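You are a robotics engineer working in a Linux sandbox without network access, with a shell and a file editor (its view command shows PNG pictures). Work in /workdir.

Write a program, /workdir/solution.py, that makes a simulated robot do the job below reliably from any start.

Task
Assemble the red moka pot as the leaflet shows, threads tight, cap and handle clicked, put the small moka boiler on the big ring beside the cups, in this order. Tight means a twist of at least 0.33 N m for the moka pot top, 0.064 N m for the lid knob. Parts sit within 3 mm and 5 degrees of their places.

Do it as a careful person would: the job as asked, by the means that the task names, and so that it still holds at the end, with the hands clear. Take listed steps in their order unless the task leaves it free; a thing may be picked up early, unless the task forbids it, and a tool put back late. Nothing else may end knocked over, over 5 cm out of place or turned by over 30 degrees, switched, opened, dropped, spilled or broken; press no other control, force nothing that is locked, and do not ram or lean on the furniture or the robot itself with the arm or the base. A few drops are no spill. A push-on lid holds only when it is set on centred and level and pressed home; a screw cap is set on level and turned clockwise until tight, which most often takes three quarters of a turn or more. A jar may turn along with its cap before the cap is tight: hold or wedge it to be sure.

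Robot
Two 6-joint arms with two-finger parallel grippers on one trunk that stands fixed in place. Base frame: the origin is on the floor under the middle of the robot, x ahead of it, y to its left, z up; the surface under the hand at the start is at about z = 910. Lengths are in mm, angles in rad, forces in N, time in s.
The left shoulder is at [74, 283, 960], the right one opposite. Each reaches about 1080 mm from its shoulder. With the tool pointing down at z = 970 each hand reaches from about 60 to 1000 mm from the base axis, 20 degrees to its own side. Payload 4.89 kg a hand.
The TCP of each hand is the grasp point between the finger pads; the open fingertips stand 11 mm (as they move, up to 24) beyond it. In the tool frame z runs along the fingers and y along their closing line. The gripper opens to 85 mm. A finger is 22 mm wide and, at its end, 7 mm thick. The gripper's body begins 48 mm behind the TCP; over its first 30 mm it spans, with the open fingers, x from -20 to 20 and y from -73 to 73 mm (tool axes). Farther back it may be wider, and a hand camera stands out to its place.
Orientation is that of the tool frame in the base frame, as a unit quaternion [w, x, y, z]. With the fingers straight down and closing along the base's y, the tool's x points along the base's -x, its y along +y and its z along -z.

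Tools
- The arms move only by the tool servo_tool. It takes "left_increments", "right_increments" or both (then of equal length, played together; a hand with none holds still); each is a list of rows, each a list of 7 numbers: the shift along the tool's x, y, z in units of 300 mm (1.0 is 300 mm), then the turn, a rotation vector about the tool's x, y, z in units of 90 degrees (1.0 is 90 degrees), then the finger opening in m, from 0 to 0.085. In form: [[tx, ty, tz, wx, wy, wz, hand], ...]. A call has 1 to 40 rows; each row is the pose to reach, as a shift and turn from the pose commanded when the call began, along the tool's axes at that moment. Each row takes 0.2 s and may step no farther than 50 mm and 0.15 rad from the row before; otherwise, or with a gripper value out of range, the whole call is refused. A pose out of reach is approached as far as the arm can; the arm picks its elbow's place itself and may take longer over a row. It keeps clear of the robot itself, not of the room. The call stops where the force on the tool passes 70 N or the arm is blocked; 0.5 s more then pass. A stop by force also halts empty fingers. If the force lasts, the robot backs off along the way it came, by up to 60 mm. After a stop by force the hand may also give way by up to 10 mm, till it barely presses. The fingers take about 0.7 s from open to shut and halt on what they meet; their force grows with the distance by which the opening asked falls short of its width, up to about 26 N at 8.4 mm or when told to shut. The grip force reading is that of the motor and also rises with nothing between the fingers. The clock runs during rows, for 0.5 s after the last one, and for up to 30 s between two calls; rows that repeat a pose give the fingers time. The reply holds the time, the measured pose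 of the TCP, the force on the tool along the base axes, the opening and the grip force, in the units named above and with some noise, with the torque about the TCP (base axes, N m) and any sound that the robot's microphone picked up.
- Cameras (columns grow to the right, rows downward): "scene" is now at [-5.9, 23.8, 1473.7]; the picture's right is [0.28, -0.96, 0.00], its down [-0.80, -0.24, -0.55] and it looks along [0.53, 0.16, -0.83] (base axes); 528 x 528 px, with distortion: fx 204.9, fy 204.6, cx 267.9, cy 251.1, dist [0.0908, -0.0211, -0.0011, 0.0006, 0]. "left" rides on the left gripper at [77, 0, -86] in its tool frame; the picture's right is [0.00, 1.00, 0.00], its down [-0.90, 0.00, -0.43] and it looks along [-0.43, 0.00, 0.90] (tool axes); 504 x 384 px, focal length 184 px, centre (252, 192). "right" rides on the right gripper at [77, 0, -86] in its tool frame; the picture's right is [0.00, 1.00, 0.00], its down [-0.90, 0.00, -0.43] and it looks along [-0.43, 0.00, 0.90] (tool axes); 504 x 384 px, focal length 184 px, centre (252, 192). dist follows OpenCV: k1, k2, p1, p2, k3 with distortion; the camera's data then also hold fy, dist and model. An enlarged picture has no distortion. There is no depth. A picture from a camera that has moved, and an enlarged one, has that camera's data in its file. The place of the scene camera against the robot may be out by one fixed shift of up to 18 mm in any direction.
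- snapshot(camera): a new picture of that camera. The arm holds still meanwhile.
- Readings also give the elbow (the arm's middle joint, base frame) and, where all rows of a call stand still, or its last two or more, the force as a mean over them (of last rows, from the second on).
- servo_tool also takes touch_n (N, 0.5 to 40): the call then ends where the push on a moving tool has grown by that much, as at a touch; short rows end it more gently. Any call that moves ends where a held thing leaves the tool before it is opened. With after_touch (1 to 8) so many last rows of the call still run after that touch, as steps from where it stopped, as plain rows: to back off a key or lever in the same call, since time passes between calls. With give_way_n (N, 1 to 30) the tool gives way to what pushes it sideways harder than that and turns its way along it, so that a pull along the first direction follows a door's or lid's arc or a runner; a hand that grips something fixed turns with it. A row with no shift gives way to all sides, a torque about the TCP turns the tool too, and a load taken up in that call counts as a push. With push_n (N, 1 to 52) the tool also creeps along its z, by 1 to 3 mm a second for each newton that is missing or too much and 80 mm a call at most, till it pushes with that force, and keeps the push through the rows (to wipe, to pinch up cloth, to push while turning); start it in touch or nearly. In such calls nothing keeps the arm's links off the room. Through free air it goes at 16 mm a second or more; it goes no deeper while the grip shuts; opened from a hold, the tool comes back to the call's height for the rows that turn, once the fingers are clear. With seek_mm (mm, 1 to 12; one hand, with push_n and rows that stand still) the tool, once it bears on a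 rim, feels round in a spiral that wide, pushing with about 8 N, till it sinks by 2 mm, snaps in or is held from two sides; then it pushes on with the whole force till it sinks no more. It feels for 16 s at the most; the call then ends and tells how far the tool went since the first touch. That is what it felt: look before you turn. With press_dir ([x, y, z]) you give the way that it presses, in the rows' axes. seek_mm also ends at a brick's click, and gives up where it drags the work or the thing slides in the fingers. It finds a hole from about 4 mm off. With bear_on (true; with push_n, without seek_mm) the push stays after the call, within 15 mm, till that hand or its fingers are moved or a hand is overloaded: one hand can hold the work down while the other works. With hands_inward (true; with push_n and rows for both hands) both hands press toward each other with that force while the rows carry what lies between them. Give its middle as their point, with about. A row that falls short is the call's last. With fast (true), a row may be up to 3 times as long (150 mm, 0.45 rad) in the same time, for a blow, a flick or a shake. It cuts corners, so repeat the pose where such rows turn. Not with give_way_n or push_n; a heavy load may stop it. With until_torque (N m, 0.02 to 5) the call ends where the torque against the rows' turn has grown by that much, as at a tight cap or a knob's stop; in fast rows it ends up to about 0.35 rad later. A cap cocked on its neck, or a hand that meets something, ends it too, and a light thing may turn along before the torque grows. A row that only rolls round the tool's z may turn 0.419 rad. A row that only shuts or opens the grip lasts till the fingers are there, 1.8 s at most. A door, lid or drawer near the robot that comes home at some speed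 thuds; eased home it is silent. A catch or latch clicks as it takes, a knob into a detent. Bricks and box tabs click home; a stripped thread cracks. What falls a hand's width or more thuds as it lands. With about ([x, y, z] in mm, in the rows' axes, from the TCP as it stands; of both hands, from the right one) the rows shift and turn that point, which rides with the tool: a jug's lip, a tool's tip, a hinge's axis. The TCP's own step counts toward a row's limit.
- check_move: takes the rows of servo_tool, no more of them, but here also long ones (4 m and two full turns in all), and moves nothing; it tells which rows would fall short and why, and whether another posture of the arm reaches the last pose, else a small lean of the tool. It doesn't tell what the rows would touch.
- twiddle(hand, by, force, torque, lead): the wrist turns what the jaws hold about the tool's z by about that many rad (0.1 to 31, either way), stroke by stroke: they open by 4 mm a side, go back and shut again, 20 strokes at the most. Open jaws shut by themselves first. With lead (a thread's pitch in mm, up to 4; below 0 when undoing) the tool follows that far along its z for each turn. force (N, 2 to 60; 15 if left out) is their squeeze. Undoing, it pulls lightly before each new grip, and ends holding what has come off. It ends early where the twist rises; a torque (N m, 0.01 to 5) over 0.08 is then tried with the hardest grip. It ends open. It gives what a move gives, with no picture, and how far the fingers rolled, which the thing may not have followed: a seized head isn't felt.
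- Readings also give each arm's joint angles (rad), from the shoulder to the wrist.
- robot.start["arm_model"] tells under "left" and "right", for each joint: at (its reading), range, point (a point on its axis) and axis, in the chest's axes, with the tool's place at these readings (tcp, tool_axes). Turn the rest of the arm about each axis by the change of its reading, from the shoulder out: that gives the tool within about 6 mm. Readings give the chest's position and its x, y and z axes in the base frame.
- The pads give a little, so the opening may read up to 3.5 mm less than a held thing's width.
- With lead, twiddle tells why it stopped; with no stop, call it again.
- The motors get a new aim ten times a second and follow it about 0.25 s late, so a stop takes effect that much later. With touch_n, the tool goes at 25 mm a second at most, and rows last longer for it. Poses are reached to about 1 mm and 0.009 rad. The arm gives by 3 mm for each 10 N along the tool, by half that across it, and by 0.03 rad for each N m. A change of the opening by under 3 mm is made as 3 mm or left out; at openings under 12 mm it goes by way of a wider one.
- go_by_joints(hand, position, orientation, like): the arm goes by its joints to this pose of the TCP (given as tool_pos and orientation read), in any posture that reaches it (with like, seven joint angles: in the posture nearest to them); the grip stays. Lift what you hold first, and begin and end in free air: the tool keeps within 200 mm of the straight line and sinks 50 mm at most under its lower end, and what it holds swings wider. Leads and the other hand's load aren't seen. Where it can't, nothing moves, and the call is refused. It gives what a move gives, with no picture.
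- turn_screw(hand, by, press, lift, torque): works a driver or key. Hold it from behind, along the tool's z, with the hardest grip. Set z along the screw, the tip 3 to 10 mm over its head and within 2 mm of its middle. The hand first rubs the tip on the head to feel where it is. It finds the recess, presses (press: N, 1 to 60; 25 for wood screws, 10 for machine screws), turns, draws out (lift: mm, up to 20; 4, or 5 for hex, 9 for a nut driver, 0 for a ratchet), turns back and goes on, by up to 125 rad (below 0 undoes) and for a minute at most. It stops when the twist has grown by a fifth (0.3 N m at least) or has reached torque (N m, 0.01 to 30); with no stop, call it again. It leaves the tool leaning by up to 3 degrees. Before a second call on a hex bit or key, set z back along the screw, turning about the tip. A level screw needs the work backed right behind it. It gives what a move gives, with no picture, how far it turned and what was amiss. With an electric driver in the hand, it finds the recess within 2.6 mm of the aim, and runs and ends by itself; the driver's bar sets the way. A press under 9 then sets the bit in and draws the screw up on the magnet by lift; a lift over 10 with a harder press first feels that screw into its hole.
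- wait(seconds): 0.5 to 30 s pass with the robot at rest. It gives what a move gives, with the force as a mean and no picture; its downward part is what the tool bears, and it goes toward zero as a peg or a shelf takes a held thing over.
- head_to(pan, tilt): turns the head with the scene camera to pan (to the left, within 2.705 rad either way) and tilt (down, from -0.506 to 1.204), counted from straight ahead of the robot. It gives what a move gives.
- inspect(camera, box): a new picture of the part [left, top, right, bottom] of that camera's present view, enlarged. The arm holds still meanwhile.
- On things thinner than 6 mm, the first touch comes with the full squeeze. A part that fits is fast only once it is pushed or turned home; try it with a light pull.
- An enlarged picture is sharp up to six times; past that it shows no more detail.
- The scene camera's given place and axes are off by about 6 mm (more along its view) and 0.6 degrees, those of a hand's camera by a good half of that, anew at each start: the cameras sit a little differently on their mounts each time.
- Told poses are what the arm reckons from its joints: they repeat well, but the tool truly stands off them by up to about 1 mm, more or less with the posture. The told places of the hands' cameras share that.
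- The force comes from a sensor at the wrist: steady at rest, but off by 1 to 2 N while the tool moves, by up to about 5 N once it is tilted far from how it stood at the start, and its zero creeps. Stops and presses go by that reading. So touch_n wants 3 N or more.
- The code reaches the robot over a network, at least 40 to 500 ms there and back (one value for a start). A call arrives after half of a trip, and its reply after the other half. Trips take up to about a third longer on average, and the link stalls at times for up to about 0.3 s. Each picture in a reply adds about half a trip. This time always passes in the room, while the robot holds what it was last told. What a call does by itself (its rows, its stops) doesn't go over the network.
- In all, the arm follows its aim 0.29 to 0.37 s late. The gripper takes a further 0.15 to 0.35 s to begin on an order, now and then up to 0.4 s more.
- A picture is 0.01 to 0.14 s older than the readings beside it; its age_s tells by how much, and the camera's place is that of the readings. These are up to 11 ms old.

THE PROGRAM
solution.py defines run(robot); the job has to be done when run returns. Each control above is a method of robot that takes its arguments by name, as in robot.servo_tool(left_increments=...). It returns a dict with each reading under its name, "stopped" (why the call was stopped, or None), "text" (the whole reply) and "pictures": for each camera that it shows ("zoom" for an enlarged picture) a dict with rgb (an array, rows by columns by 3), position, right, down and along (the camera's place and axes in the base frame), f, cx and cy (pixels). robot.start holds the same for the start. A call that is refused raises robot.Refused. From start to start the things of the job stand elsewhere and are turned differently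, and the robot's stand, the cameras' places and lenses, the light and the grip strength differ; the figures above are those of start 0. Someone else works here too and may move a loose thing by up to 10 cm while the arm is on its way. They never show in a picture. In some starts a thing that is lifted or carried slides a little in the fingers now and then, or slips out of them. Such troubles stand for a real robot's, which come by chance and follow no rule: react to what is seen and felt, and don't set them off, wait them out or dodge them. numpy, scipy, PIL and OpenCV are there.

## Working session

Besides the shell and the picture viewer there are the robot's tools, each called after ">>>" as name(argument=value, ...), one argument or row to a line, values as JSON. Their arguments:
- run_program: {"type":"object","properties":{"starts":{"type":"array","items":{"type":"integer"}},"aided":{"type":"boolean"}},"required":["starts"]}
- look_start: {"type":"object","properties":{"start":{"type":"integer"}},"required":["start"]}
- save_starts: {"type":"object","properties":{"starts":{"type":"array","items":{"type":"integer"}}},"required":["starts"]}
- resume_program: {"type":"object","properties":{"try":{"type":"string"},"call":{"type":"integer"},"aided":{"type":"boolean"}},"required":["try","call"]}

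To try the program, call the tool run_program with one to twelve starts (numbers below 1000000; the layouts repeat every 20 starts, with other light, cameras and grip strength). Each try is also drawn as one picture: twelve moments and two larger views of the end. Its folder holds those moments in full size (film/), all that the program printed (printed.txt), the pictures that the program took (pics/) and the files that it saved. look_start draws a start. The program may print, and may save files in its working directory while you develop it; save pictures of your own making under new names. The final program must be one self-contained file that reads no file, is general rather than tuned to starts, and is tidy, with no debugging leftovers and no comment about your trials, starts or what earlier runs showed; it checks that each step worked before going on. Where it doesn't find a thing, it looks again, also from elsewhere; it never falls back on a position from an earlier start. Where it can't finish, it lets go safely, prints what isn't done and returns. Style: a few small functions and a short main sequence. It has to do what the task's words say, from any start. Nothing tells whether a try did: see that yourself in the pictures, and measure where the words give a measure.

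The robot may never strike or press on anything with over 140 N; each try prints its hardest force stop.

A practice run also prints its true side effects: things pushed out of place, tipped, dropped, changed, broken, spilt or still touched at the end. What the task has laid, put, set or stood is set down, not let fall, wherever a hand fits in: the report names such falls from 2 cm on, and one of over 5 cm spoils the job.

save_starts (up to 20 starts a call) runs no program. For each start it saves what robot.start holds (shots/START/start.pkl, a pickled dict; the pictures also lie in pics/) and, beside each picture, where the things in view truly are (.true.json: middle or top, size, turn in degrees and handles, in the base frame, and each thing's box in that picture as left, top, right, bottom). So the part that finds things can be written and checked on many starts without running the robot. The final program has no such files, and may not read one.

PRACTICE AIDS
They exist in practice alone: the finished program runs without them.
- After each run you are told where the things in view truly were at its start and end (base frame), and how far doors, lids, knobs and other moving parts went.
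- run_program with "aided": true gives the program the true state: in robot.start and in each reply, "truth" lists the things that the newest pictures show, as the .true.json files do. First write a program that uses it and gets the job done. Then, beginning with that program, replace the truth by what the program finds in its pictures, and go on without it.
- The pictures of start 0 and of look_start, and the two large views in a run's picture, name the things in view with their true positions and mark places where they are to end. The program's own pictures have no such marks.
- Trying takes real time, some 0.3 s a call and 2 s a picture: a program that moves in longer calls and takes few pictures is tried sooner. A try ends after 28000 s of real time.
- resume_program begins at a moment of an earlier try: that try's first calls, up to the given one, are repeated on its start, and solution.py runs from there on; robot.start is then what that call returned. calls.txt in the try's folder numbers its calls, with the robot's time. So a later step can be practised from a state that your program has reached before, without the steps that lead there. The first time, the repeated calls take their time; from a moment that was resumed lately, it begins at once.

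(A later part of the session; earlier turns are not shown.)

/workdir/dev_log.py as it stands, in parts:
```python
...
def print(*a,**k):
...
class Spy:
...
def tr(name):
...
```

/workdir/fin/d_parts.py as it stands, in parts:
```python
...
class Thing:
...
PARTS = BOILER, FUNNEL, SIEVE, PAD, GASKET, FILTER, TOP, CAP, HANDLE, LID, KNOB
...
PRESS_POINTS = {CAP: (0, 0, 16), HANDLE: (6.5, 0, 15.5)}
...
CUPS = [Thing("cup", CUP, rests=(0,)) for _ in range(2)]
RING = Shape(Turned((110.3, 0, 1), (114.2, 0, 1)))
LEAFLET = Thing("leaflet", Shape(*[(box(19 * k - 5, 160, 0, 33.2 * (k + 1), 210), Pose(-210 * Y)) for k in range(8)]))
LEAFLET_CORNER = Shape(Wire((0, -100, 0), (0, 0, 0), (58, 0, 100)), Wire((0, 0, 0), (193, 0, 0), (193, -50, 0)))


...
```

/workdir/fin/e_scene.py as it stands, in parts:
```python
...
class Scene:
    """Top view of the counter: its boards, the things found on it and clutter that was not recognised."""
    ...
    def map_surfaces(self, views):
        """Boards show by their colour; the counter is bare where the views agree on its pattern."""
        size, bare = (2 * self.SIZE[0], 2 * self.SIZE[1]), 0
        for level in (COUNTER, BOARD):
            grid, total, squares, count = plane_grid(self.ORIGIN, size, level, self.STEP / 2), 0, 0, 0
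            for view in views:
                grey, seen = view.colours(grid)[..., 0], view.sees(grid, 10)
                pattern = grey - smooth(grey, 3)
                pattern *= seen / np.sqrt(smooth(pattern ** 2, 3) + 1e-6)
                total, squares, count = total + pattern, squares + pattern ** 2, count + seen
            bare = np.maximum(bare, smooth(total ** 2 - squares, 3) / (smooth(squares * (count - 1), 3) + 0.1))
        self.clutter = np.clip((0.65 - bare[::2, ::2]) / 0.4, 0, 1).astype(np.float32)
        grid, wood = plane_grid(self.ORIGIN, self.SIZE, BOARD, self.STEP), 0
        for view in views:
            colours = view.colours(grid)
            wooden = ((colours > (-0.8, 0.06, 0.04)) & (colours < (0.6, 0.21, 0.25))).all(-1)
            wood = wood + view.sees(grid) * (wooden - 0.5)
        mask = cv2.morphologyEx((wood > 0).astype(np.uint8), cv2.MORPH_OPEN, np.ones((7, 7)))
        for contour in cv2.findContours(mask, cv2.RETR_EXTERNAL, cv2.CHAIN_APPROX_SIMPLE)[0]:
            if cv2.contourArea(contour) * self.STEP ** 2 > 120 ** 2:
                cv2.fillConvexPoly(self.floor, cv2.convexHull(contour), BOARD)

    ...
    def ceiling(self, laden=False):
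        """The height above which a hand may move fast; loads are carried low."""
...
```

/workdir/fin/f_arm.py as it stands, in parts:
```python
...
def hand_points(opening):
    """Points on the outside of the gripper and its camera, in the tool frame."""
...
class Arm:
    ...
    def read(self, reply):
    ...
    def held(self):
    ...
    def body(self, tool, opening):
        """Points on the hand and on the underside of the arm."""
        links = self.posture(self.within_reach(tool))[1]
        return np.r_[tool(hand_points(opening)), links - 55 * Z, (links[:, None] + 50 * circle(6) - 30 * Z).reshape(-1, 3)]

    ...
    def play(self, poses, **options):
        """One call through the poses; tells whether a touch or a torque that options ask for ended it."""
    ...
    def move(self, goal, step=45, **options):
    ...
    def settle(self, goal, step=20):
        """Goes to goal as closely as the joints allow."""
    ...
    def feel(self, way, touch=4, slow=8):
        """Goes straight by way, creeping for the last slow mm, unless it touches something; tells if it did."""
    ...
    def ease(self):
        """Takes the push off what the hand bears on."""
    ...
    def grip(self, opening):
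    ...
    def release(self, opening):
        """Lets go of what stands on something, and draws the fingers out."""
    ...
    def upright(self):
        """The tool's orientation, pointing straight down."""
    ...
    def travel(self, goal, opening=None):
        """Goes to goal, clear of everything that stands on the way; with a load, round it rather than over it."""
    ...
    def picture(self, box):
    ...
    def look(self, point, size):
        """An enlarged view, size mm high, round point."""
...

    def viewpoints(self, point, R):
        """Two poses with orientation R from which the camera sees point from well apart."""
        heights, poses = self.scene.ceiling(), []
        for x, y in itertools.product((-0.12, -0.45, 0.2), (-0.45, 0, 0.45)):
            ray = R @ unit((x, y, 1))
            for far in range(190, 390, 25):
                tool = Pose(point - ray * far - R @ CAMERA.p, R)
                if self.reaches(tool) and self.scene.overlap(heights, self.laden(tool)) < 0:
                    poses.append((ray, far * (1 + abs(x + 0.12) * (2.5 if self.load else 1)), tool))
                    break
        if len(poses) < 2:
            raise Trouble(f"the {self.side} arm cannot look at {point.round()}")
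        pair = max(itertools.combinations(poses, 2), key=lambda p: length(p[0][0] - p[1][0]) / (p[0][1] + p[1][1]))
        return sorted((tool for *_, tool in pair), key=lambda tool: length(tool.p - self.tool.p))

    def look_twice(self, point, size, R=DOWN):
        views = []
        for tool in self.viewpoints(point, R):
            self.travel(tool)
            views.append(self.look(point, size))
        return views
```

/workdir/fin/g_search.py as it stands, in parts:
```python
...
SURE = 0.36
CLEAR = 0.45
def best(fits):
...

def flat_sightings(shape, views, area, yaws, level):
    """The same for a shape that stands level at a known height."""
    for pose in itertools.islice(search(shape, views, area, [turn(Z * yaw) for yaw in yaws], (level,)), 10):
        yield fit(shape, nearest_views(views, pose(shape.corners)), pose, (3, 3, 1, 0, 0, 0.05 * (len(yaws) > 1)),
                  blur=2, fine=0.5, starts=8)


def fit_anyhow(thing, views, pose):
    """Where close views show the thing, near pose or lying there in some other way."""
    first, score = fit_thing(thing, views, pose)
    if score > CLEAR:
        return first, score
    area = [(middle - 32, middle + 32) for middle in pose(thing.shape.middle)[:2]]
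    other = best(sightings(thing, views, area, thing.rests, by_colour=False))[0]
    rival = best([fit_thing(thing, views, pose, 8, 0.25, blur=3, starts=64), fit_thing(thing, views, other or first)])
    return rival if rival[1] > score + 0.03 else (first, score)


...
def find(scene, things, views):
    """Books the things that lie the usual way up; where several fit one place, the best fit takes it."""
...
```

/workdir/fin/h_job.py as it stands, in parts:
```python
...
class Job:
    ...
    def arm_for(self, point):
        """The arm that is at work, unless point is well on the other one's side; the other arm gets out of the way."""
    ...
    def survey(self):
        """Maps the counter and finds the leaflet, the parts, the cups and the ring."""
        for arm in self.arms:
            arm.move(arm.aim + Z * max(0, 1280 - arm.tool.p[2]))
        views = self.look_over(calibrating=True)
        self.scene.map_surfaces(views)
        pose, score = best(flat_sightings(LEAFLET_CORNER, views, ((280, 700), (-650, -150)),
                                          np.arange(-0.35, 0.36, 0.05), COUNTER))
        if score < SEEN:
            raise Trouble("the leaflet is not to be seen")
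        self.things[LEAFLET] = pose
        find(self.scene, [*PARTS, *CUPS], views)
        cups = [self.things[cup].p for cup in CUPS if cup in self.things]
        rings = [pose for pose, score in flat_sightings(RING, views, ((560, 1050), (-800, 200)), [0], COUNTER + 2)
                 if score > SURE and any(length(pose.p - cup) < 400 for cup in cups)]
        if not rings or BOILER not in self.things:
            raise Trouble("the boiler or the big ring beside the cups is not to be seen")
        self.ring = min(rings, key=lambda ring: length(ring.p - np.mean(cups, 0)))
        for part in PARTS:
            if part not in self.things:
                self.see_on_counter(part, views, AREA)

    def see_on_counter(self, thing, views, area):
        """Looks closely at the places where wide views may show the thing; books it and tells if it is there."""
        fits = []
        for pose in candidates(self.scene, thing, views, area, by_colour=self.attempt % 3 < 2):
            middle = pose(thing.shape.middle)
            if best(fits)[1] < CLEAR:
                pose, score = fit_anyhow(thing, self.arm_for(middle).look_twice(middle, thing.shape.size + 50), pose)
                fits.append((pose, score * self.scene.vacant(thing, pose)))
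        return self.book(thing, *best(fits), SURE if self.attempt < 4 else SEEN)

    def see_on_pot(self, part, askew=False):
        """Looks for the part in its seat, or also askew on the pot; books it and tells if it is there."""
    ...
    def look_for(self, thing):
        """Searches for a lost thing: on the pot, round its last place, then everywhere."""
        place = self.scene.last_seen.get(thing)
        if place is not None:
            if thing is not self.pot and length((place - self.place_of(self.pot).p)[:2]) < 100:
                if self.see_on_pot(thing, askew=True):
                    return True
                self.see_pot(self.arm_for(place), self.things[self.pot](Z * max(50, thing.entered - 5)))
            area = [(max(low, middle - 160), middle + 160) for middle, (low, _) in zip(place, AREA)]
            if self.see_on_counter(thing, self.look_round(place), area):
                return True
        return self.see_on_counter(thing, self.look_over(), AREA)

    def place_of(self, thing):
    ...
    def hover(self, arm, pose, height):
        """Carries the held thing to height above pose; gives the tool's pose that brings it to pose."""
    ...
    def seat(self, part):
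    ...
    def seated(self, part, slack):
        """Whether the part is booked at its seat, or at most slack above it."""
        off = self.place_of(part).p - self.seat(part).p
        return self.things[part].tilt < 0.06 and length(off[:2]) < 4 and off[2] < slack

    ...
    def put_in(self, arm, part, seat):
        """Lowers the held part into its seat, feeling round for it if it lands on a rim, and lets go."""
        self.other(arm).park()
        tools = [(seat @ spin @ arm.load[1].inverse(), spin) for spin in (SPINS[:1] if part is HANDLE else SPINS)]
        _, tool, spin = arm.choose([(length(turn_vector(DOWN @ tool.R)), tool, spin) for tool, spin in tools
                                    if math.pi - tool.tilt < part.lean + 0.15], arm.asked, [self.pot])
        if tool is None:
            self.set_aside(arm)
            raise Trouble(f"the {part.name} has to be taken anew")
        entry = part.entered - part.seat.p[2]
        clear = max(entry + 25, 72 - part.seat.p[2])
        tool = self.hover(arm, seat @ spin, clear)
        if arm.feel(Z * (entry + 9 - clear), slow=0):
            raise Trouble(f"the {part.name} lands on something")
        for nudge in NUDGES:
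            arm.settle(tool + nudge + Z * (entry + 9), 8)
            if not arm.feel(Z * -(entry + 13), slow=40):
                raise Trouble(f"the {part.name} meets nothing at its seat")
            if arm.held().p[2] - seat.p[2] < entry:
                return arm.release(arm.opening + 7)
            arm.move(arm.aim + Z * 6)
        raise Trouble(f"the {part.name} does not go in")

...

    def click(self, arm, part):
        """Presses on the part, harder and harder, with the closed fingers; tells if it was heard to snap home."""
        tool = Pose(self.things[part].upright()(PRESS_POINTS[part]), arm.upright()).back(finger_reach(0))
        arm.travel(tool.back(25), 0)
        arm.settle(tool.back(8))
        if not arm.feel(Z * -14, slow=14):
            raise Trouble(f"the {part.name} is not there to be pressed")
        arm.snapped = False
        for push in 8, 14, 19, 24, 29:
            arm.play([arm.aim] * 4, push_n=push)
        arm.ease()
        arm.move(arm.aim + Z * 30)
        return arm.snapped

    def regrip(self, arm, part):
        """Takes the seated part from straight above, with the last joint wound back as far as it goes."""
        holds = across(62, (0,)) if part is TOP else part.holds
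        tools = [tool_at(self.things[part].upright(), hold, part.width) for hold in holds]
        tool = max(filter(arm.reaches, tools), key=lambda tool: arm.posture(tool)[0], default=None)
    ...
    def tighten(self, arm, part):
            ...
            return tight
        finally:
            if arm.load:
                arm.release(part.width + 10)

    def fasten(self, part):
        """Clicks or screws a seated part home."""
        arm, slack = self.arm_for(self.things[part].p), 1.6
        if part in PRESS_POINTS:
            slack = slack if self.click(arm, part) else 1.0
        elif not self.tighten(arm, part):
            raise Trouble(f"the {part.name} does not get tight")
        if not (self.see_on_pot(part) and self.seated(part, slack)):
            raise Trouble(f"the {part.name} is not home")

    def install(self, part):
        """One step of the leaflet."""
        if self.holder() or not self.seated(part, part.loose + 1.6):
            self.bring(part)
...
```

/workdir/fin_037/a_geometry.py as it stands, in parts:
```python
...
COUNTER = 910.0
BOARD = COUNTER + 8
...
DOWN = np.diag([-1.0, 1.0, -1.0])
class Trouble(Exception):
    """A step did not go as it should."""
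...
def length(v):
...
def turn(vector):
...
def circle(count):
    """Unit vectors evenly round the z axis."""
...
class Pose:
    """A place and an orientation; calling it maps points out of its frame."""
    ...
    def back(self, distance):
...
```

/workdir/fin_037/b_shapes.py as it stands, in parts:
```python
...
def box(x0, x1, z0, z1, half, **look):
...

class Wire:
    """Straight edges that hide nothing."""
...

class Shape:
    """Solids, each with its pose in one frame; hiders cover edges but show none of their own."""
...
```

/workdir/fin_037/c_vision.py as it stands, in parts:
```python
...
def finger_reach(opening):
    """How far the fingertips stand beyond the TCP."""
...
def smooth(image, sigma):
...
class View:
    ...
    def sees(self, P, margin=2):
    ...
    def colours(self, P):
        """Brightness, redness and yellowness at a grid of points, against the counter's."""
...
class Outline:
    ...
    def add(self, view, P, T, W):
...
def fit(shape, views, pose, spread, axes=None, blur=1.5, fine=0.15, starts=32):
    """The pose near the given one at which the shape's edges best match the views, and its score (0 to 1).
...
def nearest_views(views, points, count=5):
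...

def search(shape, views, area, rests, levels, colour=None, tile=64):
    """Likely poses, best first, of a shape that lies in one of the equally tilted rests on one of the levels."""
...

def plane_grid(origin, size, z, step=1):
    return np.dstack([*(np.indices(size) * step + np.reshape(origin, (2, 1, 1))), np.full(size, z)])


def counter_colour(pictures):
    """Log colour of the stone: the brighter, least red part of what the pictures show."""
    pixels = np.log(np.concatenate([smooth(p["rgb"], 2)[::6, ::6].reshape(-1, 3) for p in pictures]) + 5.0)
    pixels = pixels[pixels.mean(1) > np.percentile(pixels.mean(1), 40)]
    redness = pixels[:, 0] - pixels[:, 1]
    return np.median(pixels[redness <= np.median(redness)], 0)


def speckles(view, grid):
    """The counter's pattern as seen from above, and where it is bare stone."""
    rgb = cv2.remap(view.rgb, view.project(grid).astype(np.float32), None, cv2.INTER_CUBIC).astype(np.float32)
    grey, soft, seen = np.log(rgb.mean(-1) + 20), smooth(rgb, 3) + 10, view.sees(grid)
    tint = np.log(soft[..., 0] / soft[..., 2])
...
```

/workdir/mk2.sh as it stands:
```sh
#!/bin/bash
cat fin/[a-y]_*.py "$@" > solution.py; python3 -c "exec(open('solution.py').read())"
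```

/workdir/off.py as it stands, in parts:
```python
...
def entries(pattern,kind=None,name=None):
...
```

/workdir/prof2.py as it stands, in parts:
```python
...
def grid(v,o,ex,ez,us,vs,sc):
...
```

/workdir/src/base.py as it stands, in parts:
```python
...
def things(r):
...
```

```bash
cd /workdir && for r in 038_start4 038_start8 038_start6 037_start8 037_start7; do echo == $r; awk '/> put_in.* cap/{f=1} /> install handle/{f=0} f' runs/$r/trace.txt | grep -v "inspect" | cut -c1-200 | sed 's/stopped in row/STOP/; s/the force on the tool changed by as much as was asked; the commanded pose now lies on the row.s line, as far along as t//' | grep -n "release\|heard\|push_n\|fit_on_pot\|STOP\|measure_seat\|check_hold" | head -24; done
```

```text
== 038_start4
5:  # check_hold cap 0.76 at [ 459.6 -264.1  938.9] d [ 0.  -0.8 -0.7] rot [ 0.   0.2 -0. ] tilt 3.9 yaw -15 true [459.0, -265.0] foot 939.0 tilt 5 yaw -7.0
6:  # check_hold cap 0.76 at [ 459.6 -264.1  938.9] d [ 0.  -0.8 -0.7] rot [ 0.1  0.2 -0.1] tilt 3.9 yaw -15 true [459.0, -265.0] foot 939.0 tilt 5 yaw -7.0
9:349 560.3 r 10 touch_n=4 [462.7, -250.4, 943.0] F [-0.1, -3.3, -0.1] T [0.1, 0.01, -0.03] g 19.2 34.9 J6 -0.723 STOP 6 (right hand): the force on the tool changed by as much as was asked; th
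10:  # release cap foot [ 459.4 -263.8  919.1] tilt 3.9
16:  # > measure_seat cap left real 960 cpu 303
23:  # measure_seat top 0.56 at [474.5  26.  956.7] d [-0.2 -0.   0. ] rot [0.  0.  0.8] tilt 0.0 yaw -171 true [470.0, 25.0] foot 956.5 tilt 0 yaw -178.0
35:  # check_hold cap 0.73 at [ 458.7 -263.5  932.7] d [ 0.1  1.  -0.1] rot [-1.4 -0.3  0.1] tilt 1.3 yaw -15 true [459.0, -264.0] foot 933.0 tilt 1 yaw -6.0
36:  # check_hold cap 0.73 at [ 458.7 -263.5  932.7] d [ 0.1  1.  -0.1] rot [-1.4 -0.3  0.2] tilt 1.3 yaw -15 true [459.0, -264.0] foot 933.0 tilt 1 yaw -6.0
40:  # check_hold cap 0.73 at [ 474.1   25.3 1050.1] d [ 0.2  0.  -0.4] rot [ 0.2 -0.  -0.1] tilt 0.2 yaw -36 true [474.0, 25.0] foot 1050.0 tilt 0 yaw -27.0
41:  # check_hold cap 0.74 at [ 474.1   25.3 1050.1] d [ 0.2  0.  -0.4] rot [ 0.2 -0.  -0.2] tilt 0.2 yaw -36 true [474.0, 25.0] foot 1050.0 tilt 0 yaw -27.0
46:378 607.7 l 10 touch_n=4 [475.0, 25.3, 1052.4] F [-0.4, 0.4, -0.5] T [-0.03, 0.0, 0.01] g 19.6 34.8 J6 0.401 STOP 6 (left hand): the force on the tool changed by as much as was asked; the co
49:381 612.0 l 10 touch_n=4 [475.4, 26.1, 1052.1] F [-0.5, -0.3, -0.8] T [0.0, 0.03, 0.02] g 19.6 34.8 J6 0.396 STOP 7 (left hand): the force on the tool changed by as much as was asked; the co
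52:384 616.2 l 10 touch_n=4 [474.4, 25.7, 1052.8] F [0.4, 0.8, 1.0] T [0.01, 0.01, 0.02] g 19.6 34.4 J6 0.4 STOP 7 (left hand): the force on the tool changed by as much as was asked; the comman
55:387 621.0 l 10 touch_n=4 [475.0, 26.4, 1046.3] F [0.2, 0.7, 0.9] T [-0.1, 0.05, 0.02] g 19.6 34.5 J6 0.398 STOP 9 (left hand): the force on the tool changed by as much as was asked; the comm
56:  # release cap foot [ 474.7   26.6 1014. ] tilt 0.2
63:  # fit_on_pot cap 0.64 at [ 474.7   26.3 1014.2] d [-0.   0.3  1.5] rot [-0.1 -0.3  0. ] tilt 0.3 yaw -172 true [475.0, 26.0] foot 1014.0 tilt 0 yaw -27.0
67:397 634.4 l 7 touch_n=4 [475.4, 26.4, 1054.0] F [0.4, 0.4, 1.0] T [-0.08, 0.04, 0.03] g 0.0 34.3 J6 0.52 STOP 7 (left hand): the force on the tool changed by as much as was asked; the comman
68:398 636.0 l 4 push_n=8 [475.5, 26.3, 1053.7] F [-0.6, 0.9, 8.5] T [-0.07, 0.02, 0.02] g 0.0 34.3 J6 0.52 
69:399 637.5 l 4 push_n=14 [475.1, 26.2, 1052.6] F [-1.3, 1.5, 13.5] T [-0.04, 0.05, 0.02] g 0.0 33.8 J6 0.52 heard: snap
70:400 639.1 l 4 push_n=19 [475.1, 26.2, 1052.5] F [-1.5, 1.9, 18.3] T [-0.03, 0.08, 0.02] g 0.0 33.6 J6 0.52 
71:401 640.6 l 4 push_n=24 [475.1, 26.1, 1052.5] F [-1.7, 2.3, 22.6] T [-0.04, 0.1, 0.03] g 0.0 33.7 J6 0.52 
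72:402 642.2 l 4 push_n=29 [475.2, 26.1, 1052.4] F [-2.3, 2.8, 29.3] T [-0.02, 0.14, 0.02] g 0.0 33.6 J6 0.52 
79:  # fit_on_pot cap 0.70 at [ 474.8   25.7 1012.8] d [ 0.  -0.3  0.1] rot [-0.  -0.3 -0. ] tilt 0.3 yaw -172 true [475.0, 25.0] foot 1012.0 tilt 0 yaw -27.0
== 038_start8
4:  # check_hold cap 0.61 at [ 501.9  -23.  1048.8] d [ 0.7 -0.3 -1. ] rot [ 0.2 -0.1 -0.1] tilt 0.2 yaw 15 true [501.0, -23.0] foot 1049.0 tilt 1 yaw 33.0
5:  # check_hold cap 0.61 at [ 501.9  -23.  1048.8] d [ 0.7 -0.3 -1. ] rot [ 0.2 -0.1 -0.3] tilt 0.2 yaw 16 true [501.0, -23.0] foot 1049.0 tilt 1 yaw 33.0
10:342 630.9 l 10 touch_n=4 [500.0, -22.4, 1050.9] F [-0.4, 0.5, 0.4] T [-0.11, -0.01, -0.04] g 19.2 30.3 J6 0.606 STOP 6 (left hand): the force on the tool changed by as much as was asked; the
13:345 636.0 l 10 touch_n=4 [500.3, -22.5, 1051.0] F [-0.1, -0.3, 1.2] T [-0.01, 0.08, -0.01] g 19.2 29.7 J6 0.606 STOP 6 (left hand): the force on the tool changed by as much as was asked; the
16:348 641.6 l 10 touch_n=4 [499.4, -23.3, 1044.4] F [0.4, 0.0, 1.7] T [0.02, 0.05, -0.01] g 19.2 29.8 J6 0.609 STOP 9 (left hand): the force on the tool changed by as much as was asked; the co
17:  # release cap foot [ 502.2  -23.2 1014. ] tilt 0.3
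24:  # fit_on_pot cap 0.57 at [ 502.3  -23.1 1013.7] d [-0.  -0.5  1.5] rot [-0.3 -0.2 -0. ] tilt 0.4 yaw -180 true [502.0, -23.0] foot 1014.0 tilt 0 yaw 33.0
28:358 657.6 l 7 touch_n=4 [502.5, -23.3, 1053.3] F [0.4, -0.1, 1.2] T [0.02, 0.03, -0.01] g 0.0 29.0 J6 0.569 STOP 6 (left hand): the force on the tool changed by as much as was asked; the com
29:359 659.4 l 4 push_n=8 [502.5, -23.3, 1053.1] F [0.2, 0.2, 6.8] T [0.05, 0.06, -0.01] g 0.0 28.8 J6 0.569 
30:360 661.2 l 4 push_n=14 [502.6, -23.1, 1051.7] F [-0.5, 1.1, 12.9] T [0.02, 0.09, -0.01] g 0.0 29.0 J6 0.569 heard: snap
31:361 663.1 l 4 push_n=19 [502.6, -23.2, 1051.6] F [-0.8, 1.3, 19.0] T [0.04, 0.14, -0.01] g 0.0 28.6 J6 0.569 
32:362 664.8 l 4 push_n=24 [502.7, -23.2, 1051.6] F [-1.3, 1.9, 25.4] T [0.06, 0.17, -0.01] g 0.0 28.9 J6 0.569 
33:363 666.7 l 4 push_n=29 [502.8, -23.3, 1051.5] F [-1.7, 2.3, 29.5] T [0.07, 0.17, -0.01] g 0.0 28.4 J6 0.569 
40:  # fit_on_pot cap 0.65 at [ 502.6  -23.3 1011.9] d [ 0.3 -0.7 -0.3] rot [-0.2 -0.2  0. ] tilt 0.2 yaw -180 true [502.0, -23.0] foot 1012.0 tilt 0 yaw 33.0
== 038_start6
4:  # check_hold cap 0.72 at [ 499.6   83.2 1049.8] d [ 0.6 -0.2 -0.5] rot [-0.  -0.2 -0.1] tilt 0.2 yaw -60 true [500.0, 84.0] foot 1049.0 tilt 1 yaw -74.0
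5:  # check_hold cap 0.72 at [ 499.6   83.2 1049.8] d [ 0.6 -0.2 -0.5] rot [-0.1 -0.2 -0.2] tilt 0.2 yaw -60 true [500.0, 84.0] foot 1049.0 tilt 1 yaw -74.0
10:416 704.2 l 10 touch_n=4 [497.7, 82.9, 1046.4] F [-1.1, 1.0, 1.8] T [-0.12, -0.09, 0.01] g 19.3 27.9 J6 0.421 STOP 10 (left hand): the force on the tool changed by as much as was asked; the 
11:  # release cap foot [ 501.2   83.2 1014.4] tilt 0.3
18:  # fit_on_pot cap 0.76 at [ 500.7   83.1 1014.1] d [ 0.3 -0.   0.6] rot [-0.1 -0.3  0. ] tilt 0.3 yaw 179 true [501.0, 83.0] foot 1014.0 tilt 0 yaw -75.0
22:426 719.2 l 7 touch_n=4 [500.2, 83.2, 1053.9] F [-0.5, 0.8, 1.9] T [-0.12, -0.09, 0.04] g 0.0 24.8 J6 0.412 heard: snap | STOP 6 (left hand): the force on the tool changed by as much as was 
23:427 720.8 l 4 push_n=8 [500.2, 83.2, 1053.8] F [-1.2, 1.2, 7.3] T [-0.1, -0.08, 0.04] g 0.0 24.7 J6 0.412 
24:428 722.5 l 4 push_n=14 [500.3, 83.1, 1053.8] F [-2.0, 1.8, 13.8] T [-0.1, -0.04, 0.03] g 0.0 25.1 J6 0.412 
25:429 724.1 l 4 push_n=19 [500.4, 83.0, 1053.7] F [-3.0, 2.4, 20.5] T [-0.06, -0.01, 0.04] g 0.0 24.9 J6 0.412 
26:430 725.8 l 4 push_n=24 [500.5, 82.9, 1053.7] F [-3.4, 2.7, 23.1] T [-0.05, 0.02, 0.04] g 0.0 24.9 J6 0.412 
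27:431 727.4 l 4 push_n=29 [500.7, 82.8, 1053.7] F [-4.2, 3.2, 29.3] T [-0.02, 0.04, 0.05] g 0.0 25.2 J6 0.412 
34:  # fit_on_pot cap 0.74 at [ 501.2   82.6 1014.3] d [ 0.8 -0.6  0.8] rot [-0.2 -0.1 -0. ] tilt 0.2 yaw 179 true [502.0, 83.0] foot 1014.0 tilt 0 yaw -75.0
41:  # fit_on_pot cap 0.77 at [ 501.2   82.6 1014.4] d [ 0.8 -0.5  0.9] rot [-0.2 -0.2 -0. ] tilt 0.2 yaw 179 true [502.0, 83.0] foot 1014.0 tilt 0 yaw -75.0
45:446 748.1 l 7 touch_n=4 [500.9, 82.9, 1053.9] F [-0.3, 0.3, 1.4] T [-0.03, -0.04, 0.03] g 0.0 26.2 J6 0.407 STOP 6 (left hand): the force on the tool changed by as much as was asked; the com
46:447 749.7 l 4 push_n=8 [500.9, 82.8, 1053.8] F [-1.2, 0.9, 7.5] T [-0.04, -0.05, 0.03] g 0.0 25.4 J6 0.407 
47:448 751.4 l 4 push_n=14 [501.0, 82.8, 1053.8] F [-1.9, 1.5, 14.2] T [-0.05, -0.01, 0.03] g 0.0 24.7 J6 0.407 
48:449 753.0 l 4 push_n=19 [501.1, 82.7, 1053.7] F [-2.1, 1.7, 18.5] T [-0.02, 0.05, 0.03] g 0.0 25.3 J6 0.407 
49:450 754.6 l 4 push_n=24 [501.2, 82.6, 1053.7] F [-2.9, 2.2, 23.0] T [-0.01, 0.06, 0.03] g 0.0 25.2 J6 0.407 
50:451 756.3 l 4 push_n=29 [501.3, 82.5, 1053.7] F [-3.4, 2.7, 27.7] T [0.01, 0.12, 0.03] g 0.0 25.3 J6 0.407 
57:  # fit_on_pot cap 0.76 at [ 501.5   82.1 1014.7] d [ 1.1 -1.   1.2] rot [-0.1 -0.2  0. ] tilt 0.2 yaw 179 true [502.0, 83.0] foot 1014.0 tilt 0 yaw -75.0
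64:  # fit_on_pot cap 0.76 at [ 501.5   82.3 1014.6] d [ 1.2 -0.8  1.1] rot [-0.1 -0.3 -0. ] tilt 0.3 yaw 179 true [502.0, 83.0] foot 1014.0 tilt 0 yaw -75.0
68:466 776.9 l 7 touch_n=4 [501.5, 82.3, 1053.7] F [-0.5, 0.9, 2.0] T [-0.11, -0.07, 0.04] g 0.0 24.7 J6 0.407 STOP 7 (left hand): the force on the tool changed by as much as was asked; the com
69:467 778.6 l 4 push_n=8 [501.5, 82.2, 1053.6] F [-1.0, 1.5, 7.4] T [-0.12, -0.07, 0.04] g 0.0 24.9 J6 0.407 
70:468 780.2 l 4 push_n=14 [501.6, 82.2, 1053.6] F [-1.7, 1.7, 14.1] T [-0.06, -0.04, 0.04] g 0.0 24.6 J6 0.407 
== 037_start8
2:  # check_hold cap 0.55 at [402.4  -5.  924.4] d [-0.2  0.5  0.3] rot [-0.4 -0.  -0.1] tilt 0.6 yaw 0 true [403.0, -5.0] foot 925.0 tilt 0 yaw 17.0
3:  # check_hold cap 0.55 at [402.4  -5.  924.3] d [-0.2  0.5  0.3] rot [-0.4 -0.  -0.2] tilt 0.6 yaw 0 true [403.0, -5.0] foot 925.0 tilt 0 yaw 17.0
11:  # check_hold cap 0.65 at [ 504.2  -21.9 1058.6] d [-0.3 -0.1  0.2] rot [-0.1 -0.1  0.1] tilt 0.2 yaw -0 true [504.0, -22.0] foot 1059.0 tilt 0 yaw 17.0
12:  # check_hold cap 0.64 at [ 504.2  -21.9 1058.6] d [-0.3 -0.1  0.3] rot [-0.1 -0.1  0. ] tilt 0.2 yaw -0 true [504.0, -22.0] foot 1059.0 tilt 0 yaw 17.0
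17:356 627.6 l 10 touch_n=4 [504.5, -22.1, 1045.8] F [0.5, 0.0, 1.3] T [0.02, 0.04, -0.02] g 19.2 32.4 J6 2.651 STOP 10 (left hand): the force on the tool changed by as much as was asked; the c
18:  # release cap foot [ 504.1  -21.7 1012.8] tilt 0.2
19:357 629.3 l 1  [504.5, -22.1, 1045.8] F [0.4, 0.0, 0.6] T [0.0, 0.03, -0.01] g 26.0 0.1 J6 2.651 heard: snap
30:367 644.5 l 7 touch_n=4 [504.6, -21.7, 1053.2] F [0.8, 0.3, 1.7] T [-0.06, 0.12, 0.0] g 0.0 28.9 J6 2.649 STOP 6 (left hand): the force on the tool changed by as much as was asked; the comma
47:381 664.9 l 7 touch_n=4 [504.5, -22.5, 1053.3] F [-0.1, 0.2, 1.6] T [-0.02, -0.01, -0.01] g 0.0 28.9 J6 2.651 STOP 6 (left hand): the force on the tool changed by as much as was asked; the c
64:395 685.5 l 7 touch_n=4 [504.9, -22.3, 1053.4] F [0.7, 0.0, 1.3] T [0.0, 0.05, -0.01] g 0.0 30.6 J6 2.648 STOP 7 (left hand): the force on the tool changed by as much as was asked; the comma
81:409 705.6 l 7 touch_n=4 [504.9, -22.0, 1053.3] F [0.1, 0.1, 1.2] T [-0.03, 0.0, 0.0] g 0.0 30.8 J6 2.648 STOP 7 (left hand): the force on the tool changed by as much as was asked; the comman
== 037_start7
2:  # check_hold cap 0.61 at [390.5  28.2 925. ] d [0.1 0.3 0.5] rot [-0.3  0.2  0.1] tilt 0.5 yaw -0 true [390.0, 28.0] foot 925.0 tilt 0 yaw -41.0
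3:  # check_hold cap 0.61 at [390.5  28.2 925. ] d [0.1 0.3 0.5] rot [-0.3  0.2  0.2] tilt 0.5 yaw -0 true [390.0, 28.0] foot 925.0 tilt 0 yaw -41.0
11:  # check_hold cap 0.65 at [ 526.6   27.9 1059.2] d [-0.1 -0.2 -0.2] rot [ 0.1 -0.1  0.1] tilt 0.1 yaw 0 true [526.0, 27.0] foot 1059.0 tilt 0 yaw -40.0
12:  # check_hold cap 0.65 at [ 526.7   27.9 1059.1] d [-0.1 -0.2 -0.2] rot [ 0.1 -0.1  0.2] tilt 0.1 yaw 0 true [526.0, 27.0] foot 1059.0 tilt 0 yaw -40.0
17:417 771.0 l 10 touch_n=4 [526.5, 27.3, 1046.4] F [0.3, 0.6, -0.3] T [-0.07, 0.06, 0.01] g 19.1 29.9 J6 0.747 STOP 10 (left hand): the force on the tool changed by as much as was asked; the c
18:  # release cap foot [ 526.4   27.3 1013.5] tilt 0.1
30:428 788.7 l 7 touch_n=4 [526.6, 27.7, 1053.5] F [0.3, 0.3, -0.1] T [-0.01, 0.04, -0.01] g 0.0 29.1 J6 0.745 STOP 6 (left hand): the force on the tool changed by as much as was asked; the com
31:429 790.6 l 4 push_n=12 [526.6, 27.6, 1052.2] F [-0.5, 1.3, 10.4] T [0.02, 0.18, -0.01] g 0.0 29.5 J6 0.745 heard: snap
```

```bash
cd /workdir && cat runs/038_start6/printed.txt; sed -n 1,3p runs/038_start6/calls.txt; grep -n "^43[0-3]" runs/038_start6/calls.txt | cut -c1-200; cat runs/037_start8/printed.txt | head; cat > dev_x1.py <<'P'
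def run(robot):
    spy=Spy(robot); arm=Arm(spy,'left',Scene()); arm.asked=0
    def show(tag):
        arm.picture([100,100,400,300])
        print(tag,arm.tool.p,arm.force,arm.opening,'| cap',tr('cap'),'| top',tr('top'),'| boiler',tr('boiler'))
    show('start'); z=arm.tool.p[2]
    arm.move(arm.aim+Z*30); arm.grip(29); show('up')
    arm.move(Pose((501.3,82.8,1046),arm.aim.R),5); show('down')
    arm.grip(8); show('gripped')
    arm.move(arm.aim+Z*12,3); show('lifted')
    arm.move(arm.aim+Z*-11,3); arm.grip(29); show('set')
P
./mk2.sh dev_log.py dev_x1.py
```

```text
slip funnel [562. 313. 930.] REAL
Trouble: the thing has slipped out of the fingers
slip gasket [429. 409. 941.] REAL
Trouble: the thing has slipped out of the fingers
Trouble: the fingers do not close on the thing as they should
Trouble: the cap is not home
Trouble: the cap is not home
Trouble: the cap is not home
Trouble: the cap is not home
Trouble: the cap is not home
Trouble: the cap is not home
Not done: fitting the cap, fitting the handle, fitting the lid, fitting the knob, standing the pot on the ring
real 1110 cpu 185
1 1.4 s servo_tool
2 3.0 s servo_tool
3 5.9 s servo_tool
430:430 725.8 s servo_tool
431:431 727.4 s servo_tool
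432:432 729.0 s servo_tool
433:433 730.3 s servo_tool
the cap is not home; trying again
the cap is not home; trying again
the cap is not home; trying again
the cap is not home; trying again
Traceback (most recent call last):
  File "solution.py", line 1459, in run
    try: _run(Spy(robot))
         ~~~~^^^^^^^^^^^^
  File "solution.py", line 1362, in run
    job.persist(job.install, part)
```

```bash
cd /workdir && cat > dev_x1.py <<'P'
def run(robot):
    spy=Spy(robot); arm=Arm(spy,'left',Scene()); arm.asked=26
    def show(tag):
        arm.picture([100,100,400,300])
        print(tag,arm.tool.p,arm.force,arm.opening,'| cap',tr('cap'),'| top',tr('top'),'| boiler',tr('boiler'))
    print(robot.start['text'][-200:])
    show('start')
    arm.grip(8); show('gripped')
    arm.move(arm.aim+Z*12,3); show('lifted')
    arm.move(arm.aim+Z*-11,3); arm.grip(29); show('set')
P
./mk2.sh dev_log.py dev_x1.py
```

```text
(no output)
```

>>> resume_program(
  try="037_start8",
  call=357,
  aided=true,
)

```text
start 8: the program ran to its end; ended at 639 s after 8 calls; force stops 0; side effects: none; picture: runs/039_start8/film.png
truly, at the start (base frame, mm): small moka boiler middle [502.0, -25.0, 939.0], turned 13.0 degrees; moka pot funnel middle [528.0, 277.0, 944.0], turned -116.0 degrees; sieve insert middle [525.0, 442.0, 918.0], turned 176.0 degrees; coffee pad middle [611.0, 79.0, 916.0], turned 3.0 degrees; rubber gasket middle [445.0, 275.0, 929.0], turned -90.0 degrees; filter disc middle [445.0, 175.0, 928.0], turned -90.0 degrees; moka pot lid middle [627.0, -320.0, 924.0], turned -109.0 degrees; moka pot top middle [607.0, -165.0, 955.0], turned -122.0 degrees; splash cap middle [403.0, -5.0, 918.0], turned 17.0 degrees; moka pot handle middle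 [439.0, -212.0, 926.0], turned -89.0 degrees; lid knob middle [367.0, -265.0, 920.0], turned 78.0 degrees; big ring beside the cups top [795.0, -295.0, 912.0], turned -90.0 degrees; short beech board middle [492.0, -225.0, 914.0], turned -89.0 degrees; long beech board middle [490.0, 225.0, 924.0], turned -90.0 degrees; moka pot leaflet middle [497.0, -618.0, 1043.0], turned -98.0 degrees; oven mode dial middle [375.0, -330.0, 802.0], turned to 0.0 degrees (shut 0.0, open 270.0)
truly, at the end (base frame, mm): small moka boiler middle [506.0, -20.0, 939.0], turned 144.0 degrees; moka pot funnel middle [504.0, -23.0, 944.0], turned 14.0 degrees; sieve insert middle [503.0, -22.0, 958.0], turned -55.0 degrees; coffee pad middle [503.0, -22.0, 959.0], turned 135.0 degrees; rubber gasket middle [504.0, -22.0, 970.0], turned 40.0 degrees; filter disc middle [503.0, -22.0, 972.0], turned 40.0 degrees; moka pot lid middle [627.0, -320.0, 924.0], turned -109.0 degrees; moka pot top middle [500.0, -22.0, 997.0], turned -180.0 degrees; splash cap middle [505.0, -22.0, 1022.0], turned 17.0 degrees; moka pot handle middle [439.0, -212.0, 926.0], turned -89.0 degrees; lid knob middle [367.0, -265.0, 920.0], turned 78.0 degrees; big ring beside the cups top [795.0, -295.0, 912.0], turned -90.0 degrees; espresso cup middle [695.0, -20.0, 938.0], turned 150.0 degrees; short beech board middle [492.0, -225.0, 914.0], turned -89.0 degrees; long beech board middle [490.0, 225.0, 924.0], turned -90.0 degrees; top cutlery unit drawer middle [590.0, 102.0, 780.0], slid to 0.0 (shut 0.0, open 475.0)
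truly, parts that move: oven mode dial turns from 0 (shut) to 270 (open) degrees: 0 at the start, 0 to 0 on the way, 0 at the end; swing-top jar lid turns from 0 (shut) to 192 (open) degrees: 192 at the start, 192 to 192 on the way, 192 at the end; rear left ring knob turns from 0 (shut) to 285 (open) degrees: 0 at the start, 0 to 0 on the way, 0 at the end; espresso maker lid turns from 0 (shut) to 108 (open) degrees: -0 at the start, -0 to -0 on the way, -0 at the end; kitchen scale tare button slides from 0 (shut) to 2 (open) mm: -0 at the start, -0 to -0 on the way, -0 at the end; top cutlery unit drawer slides from 0 (shut) to 475 (open) mm: 0 at the start, 0 to 0 on the way, 0 at the end; pantry cupboard drawer slides from 0 (shut) to 475 (open) mm: 0 at the start, 0 to 0 on the way, 0 at the end
 joints allow a turn about the tool's z of: [5.585, -0.349]
chest position: [0.0, 0.1, 960.0]
chest axes: [[1.0, 0.0, 0.0], [0.0, 1.0, 0.0], [0.0, 0.0, 1.0]]
head pan, tilt: [0.086, 0.834]
heard: snap
start [ 504.8  -22.3 1045.7] [0.4 0.  0.6] 26.0 | cap true [504.0, -22.0] foot 1014.0 tilt 0 yaw 17.0 | top true [500.0, -22.0] foot 956.5 tilt 0 yaw -180.0 | boiler true [506.0, -20.0] foot 910.0 tilt 0 yaw 144.0
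gripped [ 504.8  -22.3 1045.7] [ 0.3 -0.2  0.6] 19.2 | cap true [504.0, -22.0] foot 1014.0 tilt 0 yaw 17.0 | top true [500.0, -22.0] foot 956.5 tilt 0 yaw -180.0 | boiler true [506.0, -20.0] foot 910.0 tilt 0 yaw 144.0
lifted [ 504.7  -22.  1057.5] [ 0.2 -0.5 -3.8] 19.2 | cap true [504.0, -22.0] foot 1025.0 tilt 0 yaw 17.0 | top true [500.0, -22.0] foot 968.5 tilt 0 yaw -180.0 | boiler true [505.0, -20.0] foot 922.0 tilt 0 yaw 144.0
set [ 504.6  -22.3 1046.7] [ 0.4 -0.2  0.7] 28.8 | cap true [505.0, -22.0] foot 1014.0 tilt 0 yaw 17.0 | top true [500.0, -22.0] foot 956.5 tilt 0 yaw -180.0 | boiler true [506.0, -20.0] foot 910.0 tilt 0 yaw 144.0
```

```bash
cd /workdir && cp -r fin fin_038 && python3 - <<'P'
import re
def sub(f,a,b):
    s=open('fin/'+f).read(); assert s.count(a)==1,(f,a,s.count(a)); open('fin/'+f,'w').write(s.replace(a,b))
s=open('fin/b_shapes.py').read()
i=s.index('class Wire:'); j=s.index('class Shape:')
open('fin/b_shapes.py','w').write(s[:i]+s[j:])
sub('d_parts.py','''LEAFLET = Thing("leaflet", Shape(*[(box(19 * k - 5, 160, 0, 33.2 * (k + 1), 210), Pose(-210 * Y)) for k in range(8)]))
LEAFLET_CORNER = Shape(Wire((0, -100, 0), (0, 0, 0), (58, 0, 100)), Wire((0, 0, 0), (193, 0, 0), (193, -50, 0)))
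''','''LEAFLET = Thing("leaflet", Shape(*[(box(19 * k - 10, 200 - 3 * k, 0, 33.2 * (k + 1), 220), Pose(-220 * Y))
                                   for k in range(8)]))
''')
sub('c_vision.py','''def search(shape, views''','''def plane_grid(origin, size, z, step=1):
    return np.dstack([*(np.indices(size) * step + np.reshape(origin, (2, 1, 1))), np.full(size, z)])


def agreement(views, grid):
    """How well, up to 1, the views agree about the pattern at each point of a grid: a surface lies where they do."""
    total, squares, count = np.zeros((3, *grid.shape[:2]))
    for view in views:
        grey, seen = view.colours(grid)[..., 0], view.sees(grid, 10)
        pattern = grey - smooth(grey, 3)
        pattern *= seen / np.sqrt(smooth(pattern ** 2, 3) + 1e-6)
        total, squares, count = total + pattern, squares + pattern ** 2, count + seen
    return smooth(total ** 2 - squares, 3) / (smooth(squares * (count - 1), 3) + 0.1)


def search(shape, views''')
sub('c_vision.py','''def plane_grid(origin, size, z, step=1):
    return np.dstack([*(np.indices(size) * step + np.reshape(origin, (2, 1, 1))), np.full(size, z)])


def counter_colour''','''def counter_colour''')
s=open('fin/e_scene.py').read()
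i=s.index('        size, bare = (2'); j=s.index('        self.clutter = np.clip')
s=s[:i]+'''        bare = np.max([agreement(views, plane_grid(self.ORIGIN, 2 * np.array(self.SIZE), level, self.STEP / 2))
                       for level in (COUNTER, BOARD)], 0)
'''+s[j:]
open('fin/e_scene.py','w').write(s)
s=open('fin/g_search.py').read()
i=s.index('def flat_sightings'); j=s.index('def fit_anyhow')
s=s[:i]+'''def find_ring(views, cups):
    """The big hob ring that is nearest to the cups."""
    poses = itertools.islice(search(RING, views, ((560, 1050), (-800, 200)), [np.eye(3)], [COUNTER + 2]), 10)
    fits = [fit(RING, nearest_views(views, pose(RING.corners)), pose, (3, 3, 1, 0, 0, 0), blur=2, fine=0.5, starts=8)
            for pose in poses]
    rings = [(length(pose.p - cup.p), pose) for pose, score in fits if score > SURE for cup in cups]
    distance, ring = min(rings, key=lambda entry: entry[0], default=(math.inf, None))
    if distance > 400:
        raise Trouble("the big ring beside the cups is not to be seen")
    return ring


def find_leaflet(views):
    """The pose of the leaflet's near left corner, from the print on its sloping page."""
    slope = turn(Y * -math.pi / 3)
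    page = plane_grid((20, -300), (55, 140), 0, 4) @ slope.T

    def columns(pose):
        facing = [view for view in views if view.eye[1] < -200 and (view.eye - pose.p) @ pose.R @ slope[:, 2] > 60]
        return agreement(facing, pose(page)).mean(0)

    pose = max((Pose((x, -400, COUNTER), turn(Z * yaw)) for x in range(250, 660, 8) for yaw in np.arange(-6, 5) * 0.05),
               key=lambda pose: columns(pose).sum())
    match = columns(pose)
    if match.max() < 0.4:
        raise Trouble("the leaflet is not to be seen")
    return pose @ Pose(Y * page[0, np.cumsum(match - 0.4 * match.max())[match.argmax():].argmax() + match.argmax()])


'''+s[j:]
open('fin/g_search.py','w').write(s)
s=open('fin/h_job.py').read()
i=s.index('        pose, score = best(flat_sightings'); j=s.index('        for part in PARTS:\n            if part not in self.things')
s=s[:i]+'''        self.things[LEAFLET] = find_leaflet(views)
        find(self.scene, [*PARTS, *CUPS], views)
        self.ring = find_ring(views, [self.things[cup] for cup in CUPS if cup in self.things])
'''+s[j:]
open('fin/h_job.py','w').write(s)
P
cat > t_leaf.py <<'P'
from off import *
import time
seen=set()
for e in entries('03[3-8]*','survey'):
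    if e['run'] in seen: continue
    seen.add(e['run'])
    t=time.time(); pose=find_leaflet(e['V'])
    T=[v for k,v in e['T'].items() if 'leaflet' in k][0]
    tc=np.array(T['centre'])+turn(Z*math.radians(T['yaw']+90))@np.array([-96.5,210,-133])
    print(e['run'],pose.p.round(),round(math.degrees(math.atan2(pose.R[1,0],pose.R[0,0]))),'true',tc.round(),T['yaw']+90,round(time.time()-t,1))
P
export OMP_NUM_THREADS=1 OPENBLAS_NUM_THREADS=1; python3 t_leaf.py
```

```text
033_start0 [ 374. -266.  910.] -9 true [ 375. -281.  910.] -8.0 3.6
035_start0 [ 374. -266.  910.] -9 true [ 375. -281.  910.] -8.0 3.2
035_start1 [ 370. -404.  910.] -3 true [ 375. -417.  910.] -5.0 2.9
035_start2 [ 394. -282.  910.] -11 true [ 388. -292.  910.] -10.0 3.2
035_start3 [ 393. -301.  910.] -9 true [ 393. -314.  910.] -9.0 3.6
037_start6 [ 378. -242.  910.] -9 true [ 381. -251.  910.] -8.0 3.5
037_start7 [ 420. -356.  910.] -3 true [ 426. -359.  910.] -5.0 3.3
037_start8 [ 429. -380.  910.] -9 true [ 431. -397.  910.] -8.0 3.4
038_start4 [ 375. -364.  910.] -9 true [ 379. -368.  910.] -8.0 3.5
038_start5 [ 319. -348.  910.] -6 true [ 327. -355.  910.] -7.0 3.4
038_start6 [ 378. -242.  910.] -9 true [ 381. -251.  910.] -8.0 3.2
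038_start8 [ 429. -380.  910.] -9 true [ 431. -397.  910.] -8.0 3.1
```

```bash
cd /workdir && cat > ed.py <<'P'
def sub(f,a,b):
    s=open('/workdir/fin/'+f).read(); assert s.count(a)==1,(f,a,s.count(a)); open('/workdir/fin/'+f,'w').write(s.replace(a,b))
def between(f,a,b,new):
    s=open('/workdir/fin/'+f).read(); assert s.count(a)==1,(f,a,s.count(a)); i=s.index(a); j=s.index(b,i)
    open('/workdir/fin/'+f,'w').write(s[:i]+new+s[j:])
P
python3 - <<'P'
from ed import *
between('g_search.py','    match = columns(pose)','def fit_anyhow','''    match = columns(pose)
    peak = match.argmax()
    if match[peak] < 0.4:
        raise Trouble("the leaflet is not to be seen")
    return pose @ Pose(Y * page[0, peak + np.cumsum(match[peak:] - 0.4 * match[peak]).argmax()])


''')
sub('f_arm.py','''        return np.r_[tool(hand_points(opening)), links - 55 * Z, (links[:, None] + 50 * circle(6) - 30 * Z).reshape(-1, 3)]''',
'''        flanks = (links[:, None] + 50 * circle(6) - 30 * Z).reshape(-1, 3)
        return np.r_[tool(hand_points(opening)), links - 55 * Z, flanks]''')
between('f_arm.py','    def viewpoints','        heights, poses = self.scene.ceiling()','''    def viewpoints(self, point, R=DOWN):
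        """Two poses with orientation R from which the camera sees point from well apart, if there are any."""
''')
between('f_arm.py','        if len(poses) < 2:','        for tool in self.viewpoints','''        pair = max(itertools.combinations(poses, 2), default=(),
                   key=lambda pair: length(pair[0][0] - pair[1][0]) / (pair[0][1] + pair[1][1]))
        return sorted((tool for *_, tool in pair), key=lambda tool: length(tool.p - self.tool.p))

    def look_twice(self, point, size, R=DOWN):
        views = []
''')
sub('f_arm.py','''            views.append(self.look(point, size))
        return views''','''            views.append(self.look(point, size))
        if not views:
            raise Trouble(f"the {self.side} arm cannot look at {point.round()}")
        return views''')
sub('h_job.py','''            if best(fits)[1] < CLEAR:
                pose, score = fit_anyhow(thing, self.arm_for(middle).look_twice(middle, thing.shape.size + 50), pose)
''','''            if best(fits)[1] < CLEAR and (arm := self.arm_for(middle)).viewpoints(middle):
                pose, score = fit_anyhow(thing, arm.look_twice(middle, thing.shape.size + 50), pose)
''')
sub('h_job.py','length((place - self.place_of(self.pot).p)[:2]) < 100','length((place - self.place_of(self.pot).p)[:2]) < 120')
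sub('h_job.py','length(off[:2]) < 4 and off[2] < slack','length(off[:2]) < 8 and off[2] < slack')
sub('h_job.py','''        tool = self.hover(arm, seat @ spin, clear)
''','''        tool = self.hover(arm, seat @ spin, clear)
        self.hush()
''') if 0 else None
between('h_job.py','    def click(self','    def regrip','''    def click(self, arm, part):
        """Presses on the part, harder and harder, with the closed fingers."""
        tool = Pose(self.things[part].upright()(PRESS_POINTS[part]), arm.upright()).back(finger_reach(0))
        arm.travel(tool.back(25), 0)
        arm.settle(tool.back(8))
        if not arm.feel(Z * -14, slow=14):
            raise Trouble(f"the {part.name} is not there to be pressed")
        for push in 8, 14, 19, 24, 29:
            arm.play([arm.aim] * 4, push_n=push)
        arm.ease()
        arm.move(arm.aim + Z * 30)

''')
between('h_job.py','        finally:\n            if arm.load:','    def install','''        finally:
            if arm.load:
                self.things[self.pot] += (arm.held().p - self.seat(part).p) * (1, 1, 0)
                arm.release(part.width + 10)

    def fasten(self, part):
        """Clicks or screws a seated part home."""
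        arm, slack = self.arm_for(self.things[part].p), 1.6
        if part in PRESS_POINTS:
            self.click(arm, part)
            slack = 3 if self.left.snapped or self.right.snapped else 0.8
        elif not self.tighten(arm, part):
            raise Trouble(f"the {part.name} does not get tight")
        if not (self.see_on_pot(part) and self.seated(part, slack)):
            raise Trouble(f"the {part.name} is not home")

''')
sub('h_job.py','''        if arm.feel(Z * (entry + 9 - clear), slow=0):''','''        self.left.snapped = self.right.snapped = False
        if arm.feel(Z * (entry + 9 - clear), slow=0):''')
P
grep -n "heard" runs/03[5-8]*/trace.txt | sed 's/.*heard/heard/' | cut -c1-30 | sort | uniq -c; grep -h "fit_on_pot handle" runs/03[5-8]*/trace.txt | cut -c1-150
```

```text
      6 heard: snap
      1 heard: snap | stopped in row 6
      1 heard: snap | stops so far: 2,
      1 heard: thud | stopped in row 5
  # fit_on_pot handle 0.42 at [ 434.5   25.2 1017.4] d [-0.1  1.   0.4] rot [-0.  -0.3 -0.4] tilt 0.3 yaw -178 true [423.0, 24.0] foot 973.5 tilt 0 ya
  # fit_on_pot handle 0.42 at [ 435.    24.5 1015.6] d [ 0.5  0.3 -1.5] rot [-0.4 -0.1 -1.5] tilt 0.4 yaw -179 true [424.0, 24.0] foot 972.5 tilt 0 ya
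  # fit_on_pot handle 0.42 at [ 461.4  -23.6 1016.5] d [-0.8 -0.2  0.1] rot [-0.   1.3  0.1] tilt 1.3 yaw -180 true [450.0, -24.0] foot 973.5 tilt 0 y
  # fit_on_pot handle 0.43 at [ 461.9  -23.9 1015.6] d [-0.2 -0.4 -0.8] rot [-0.  -0.1  0.1] tilt 0.1 yaw -180 true [450.0, -24.0] foot 972.5 tilt 0 y
```

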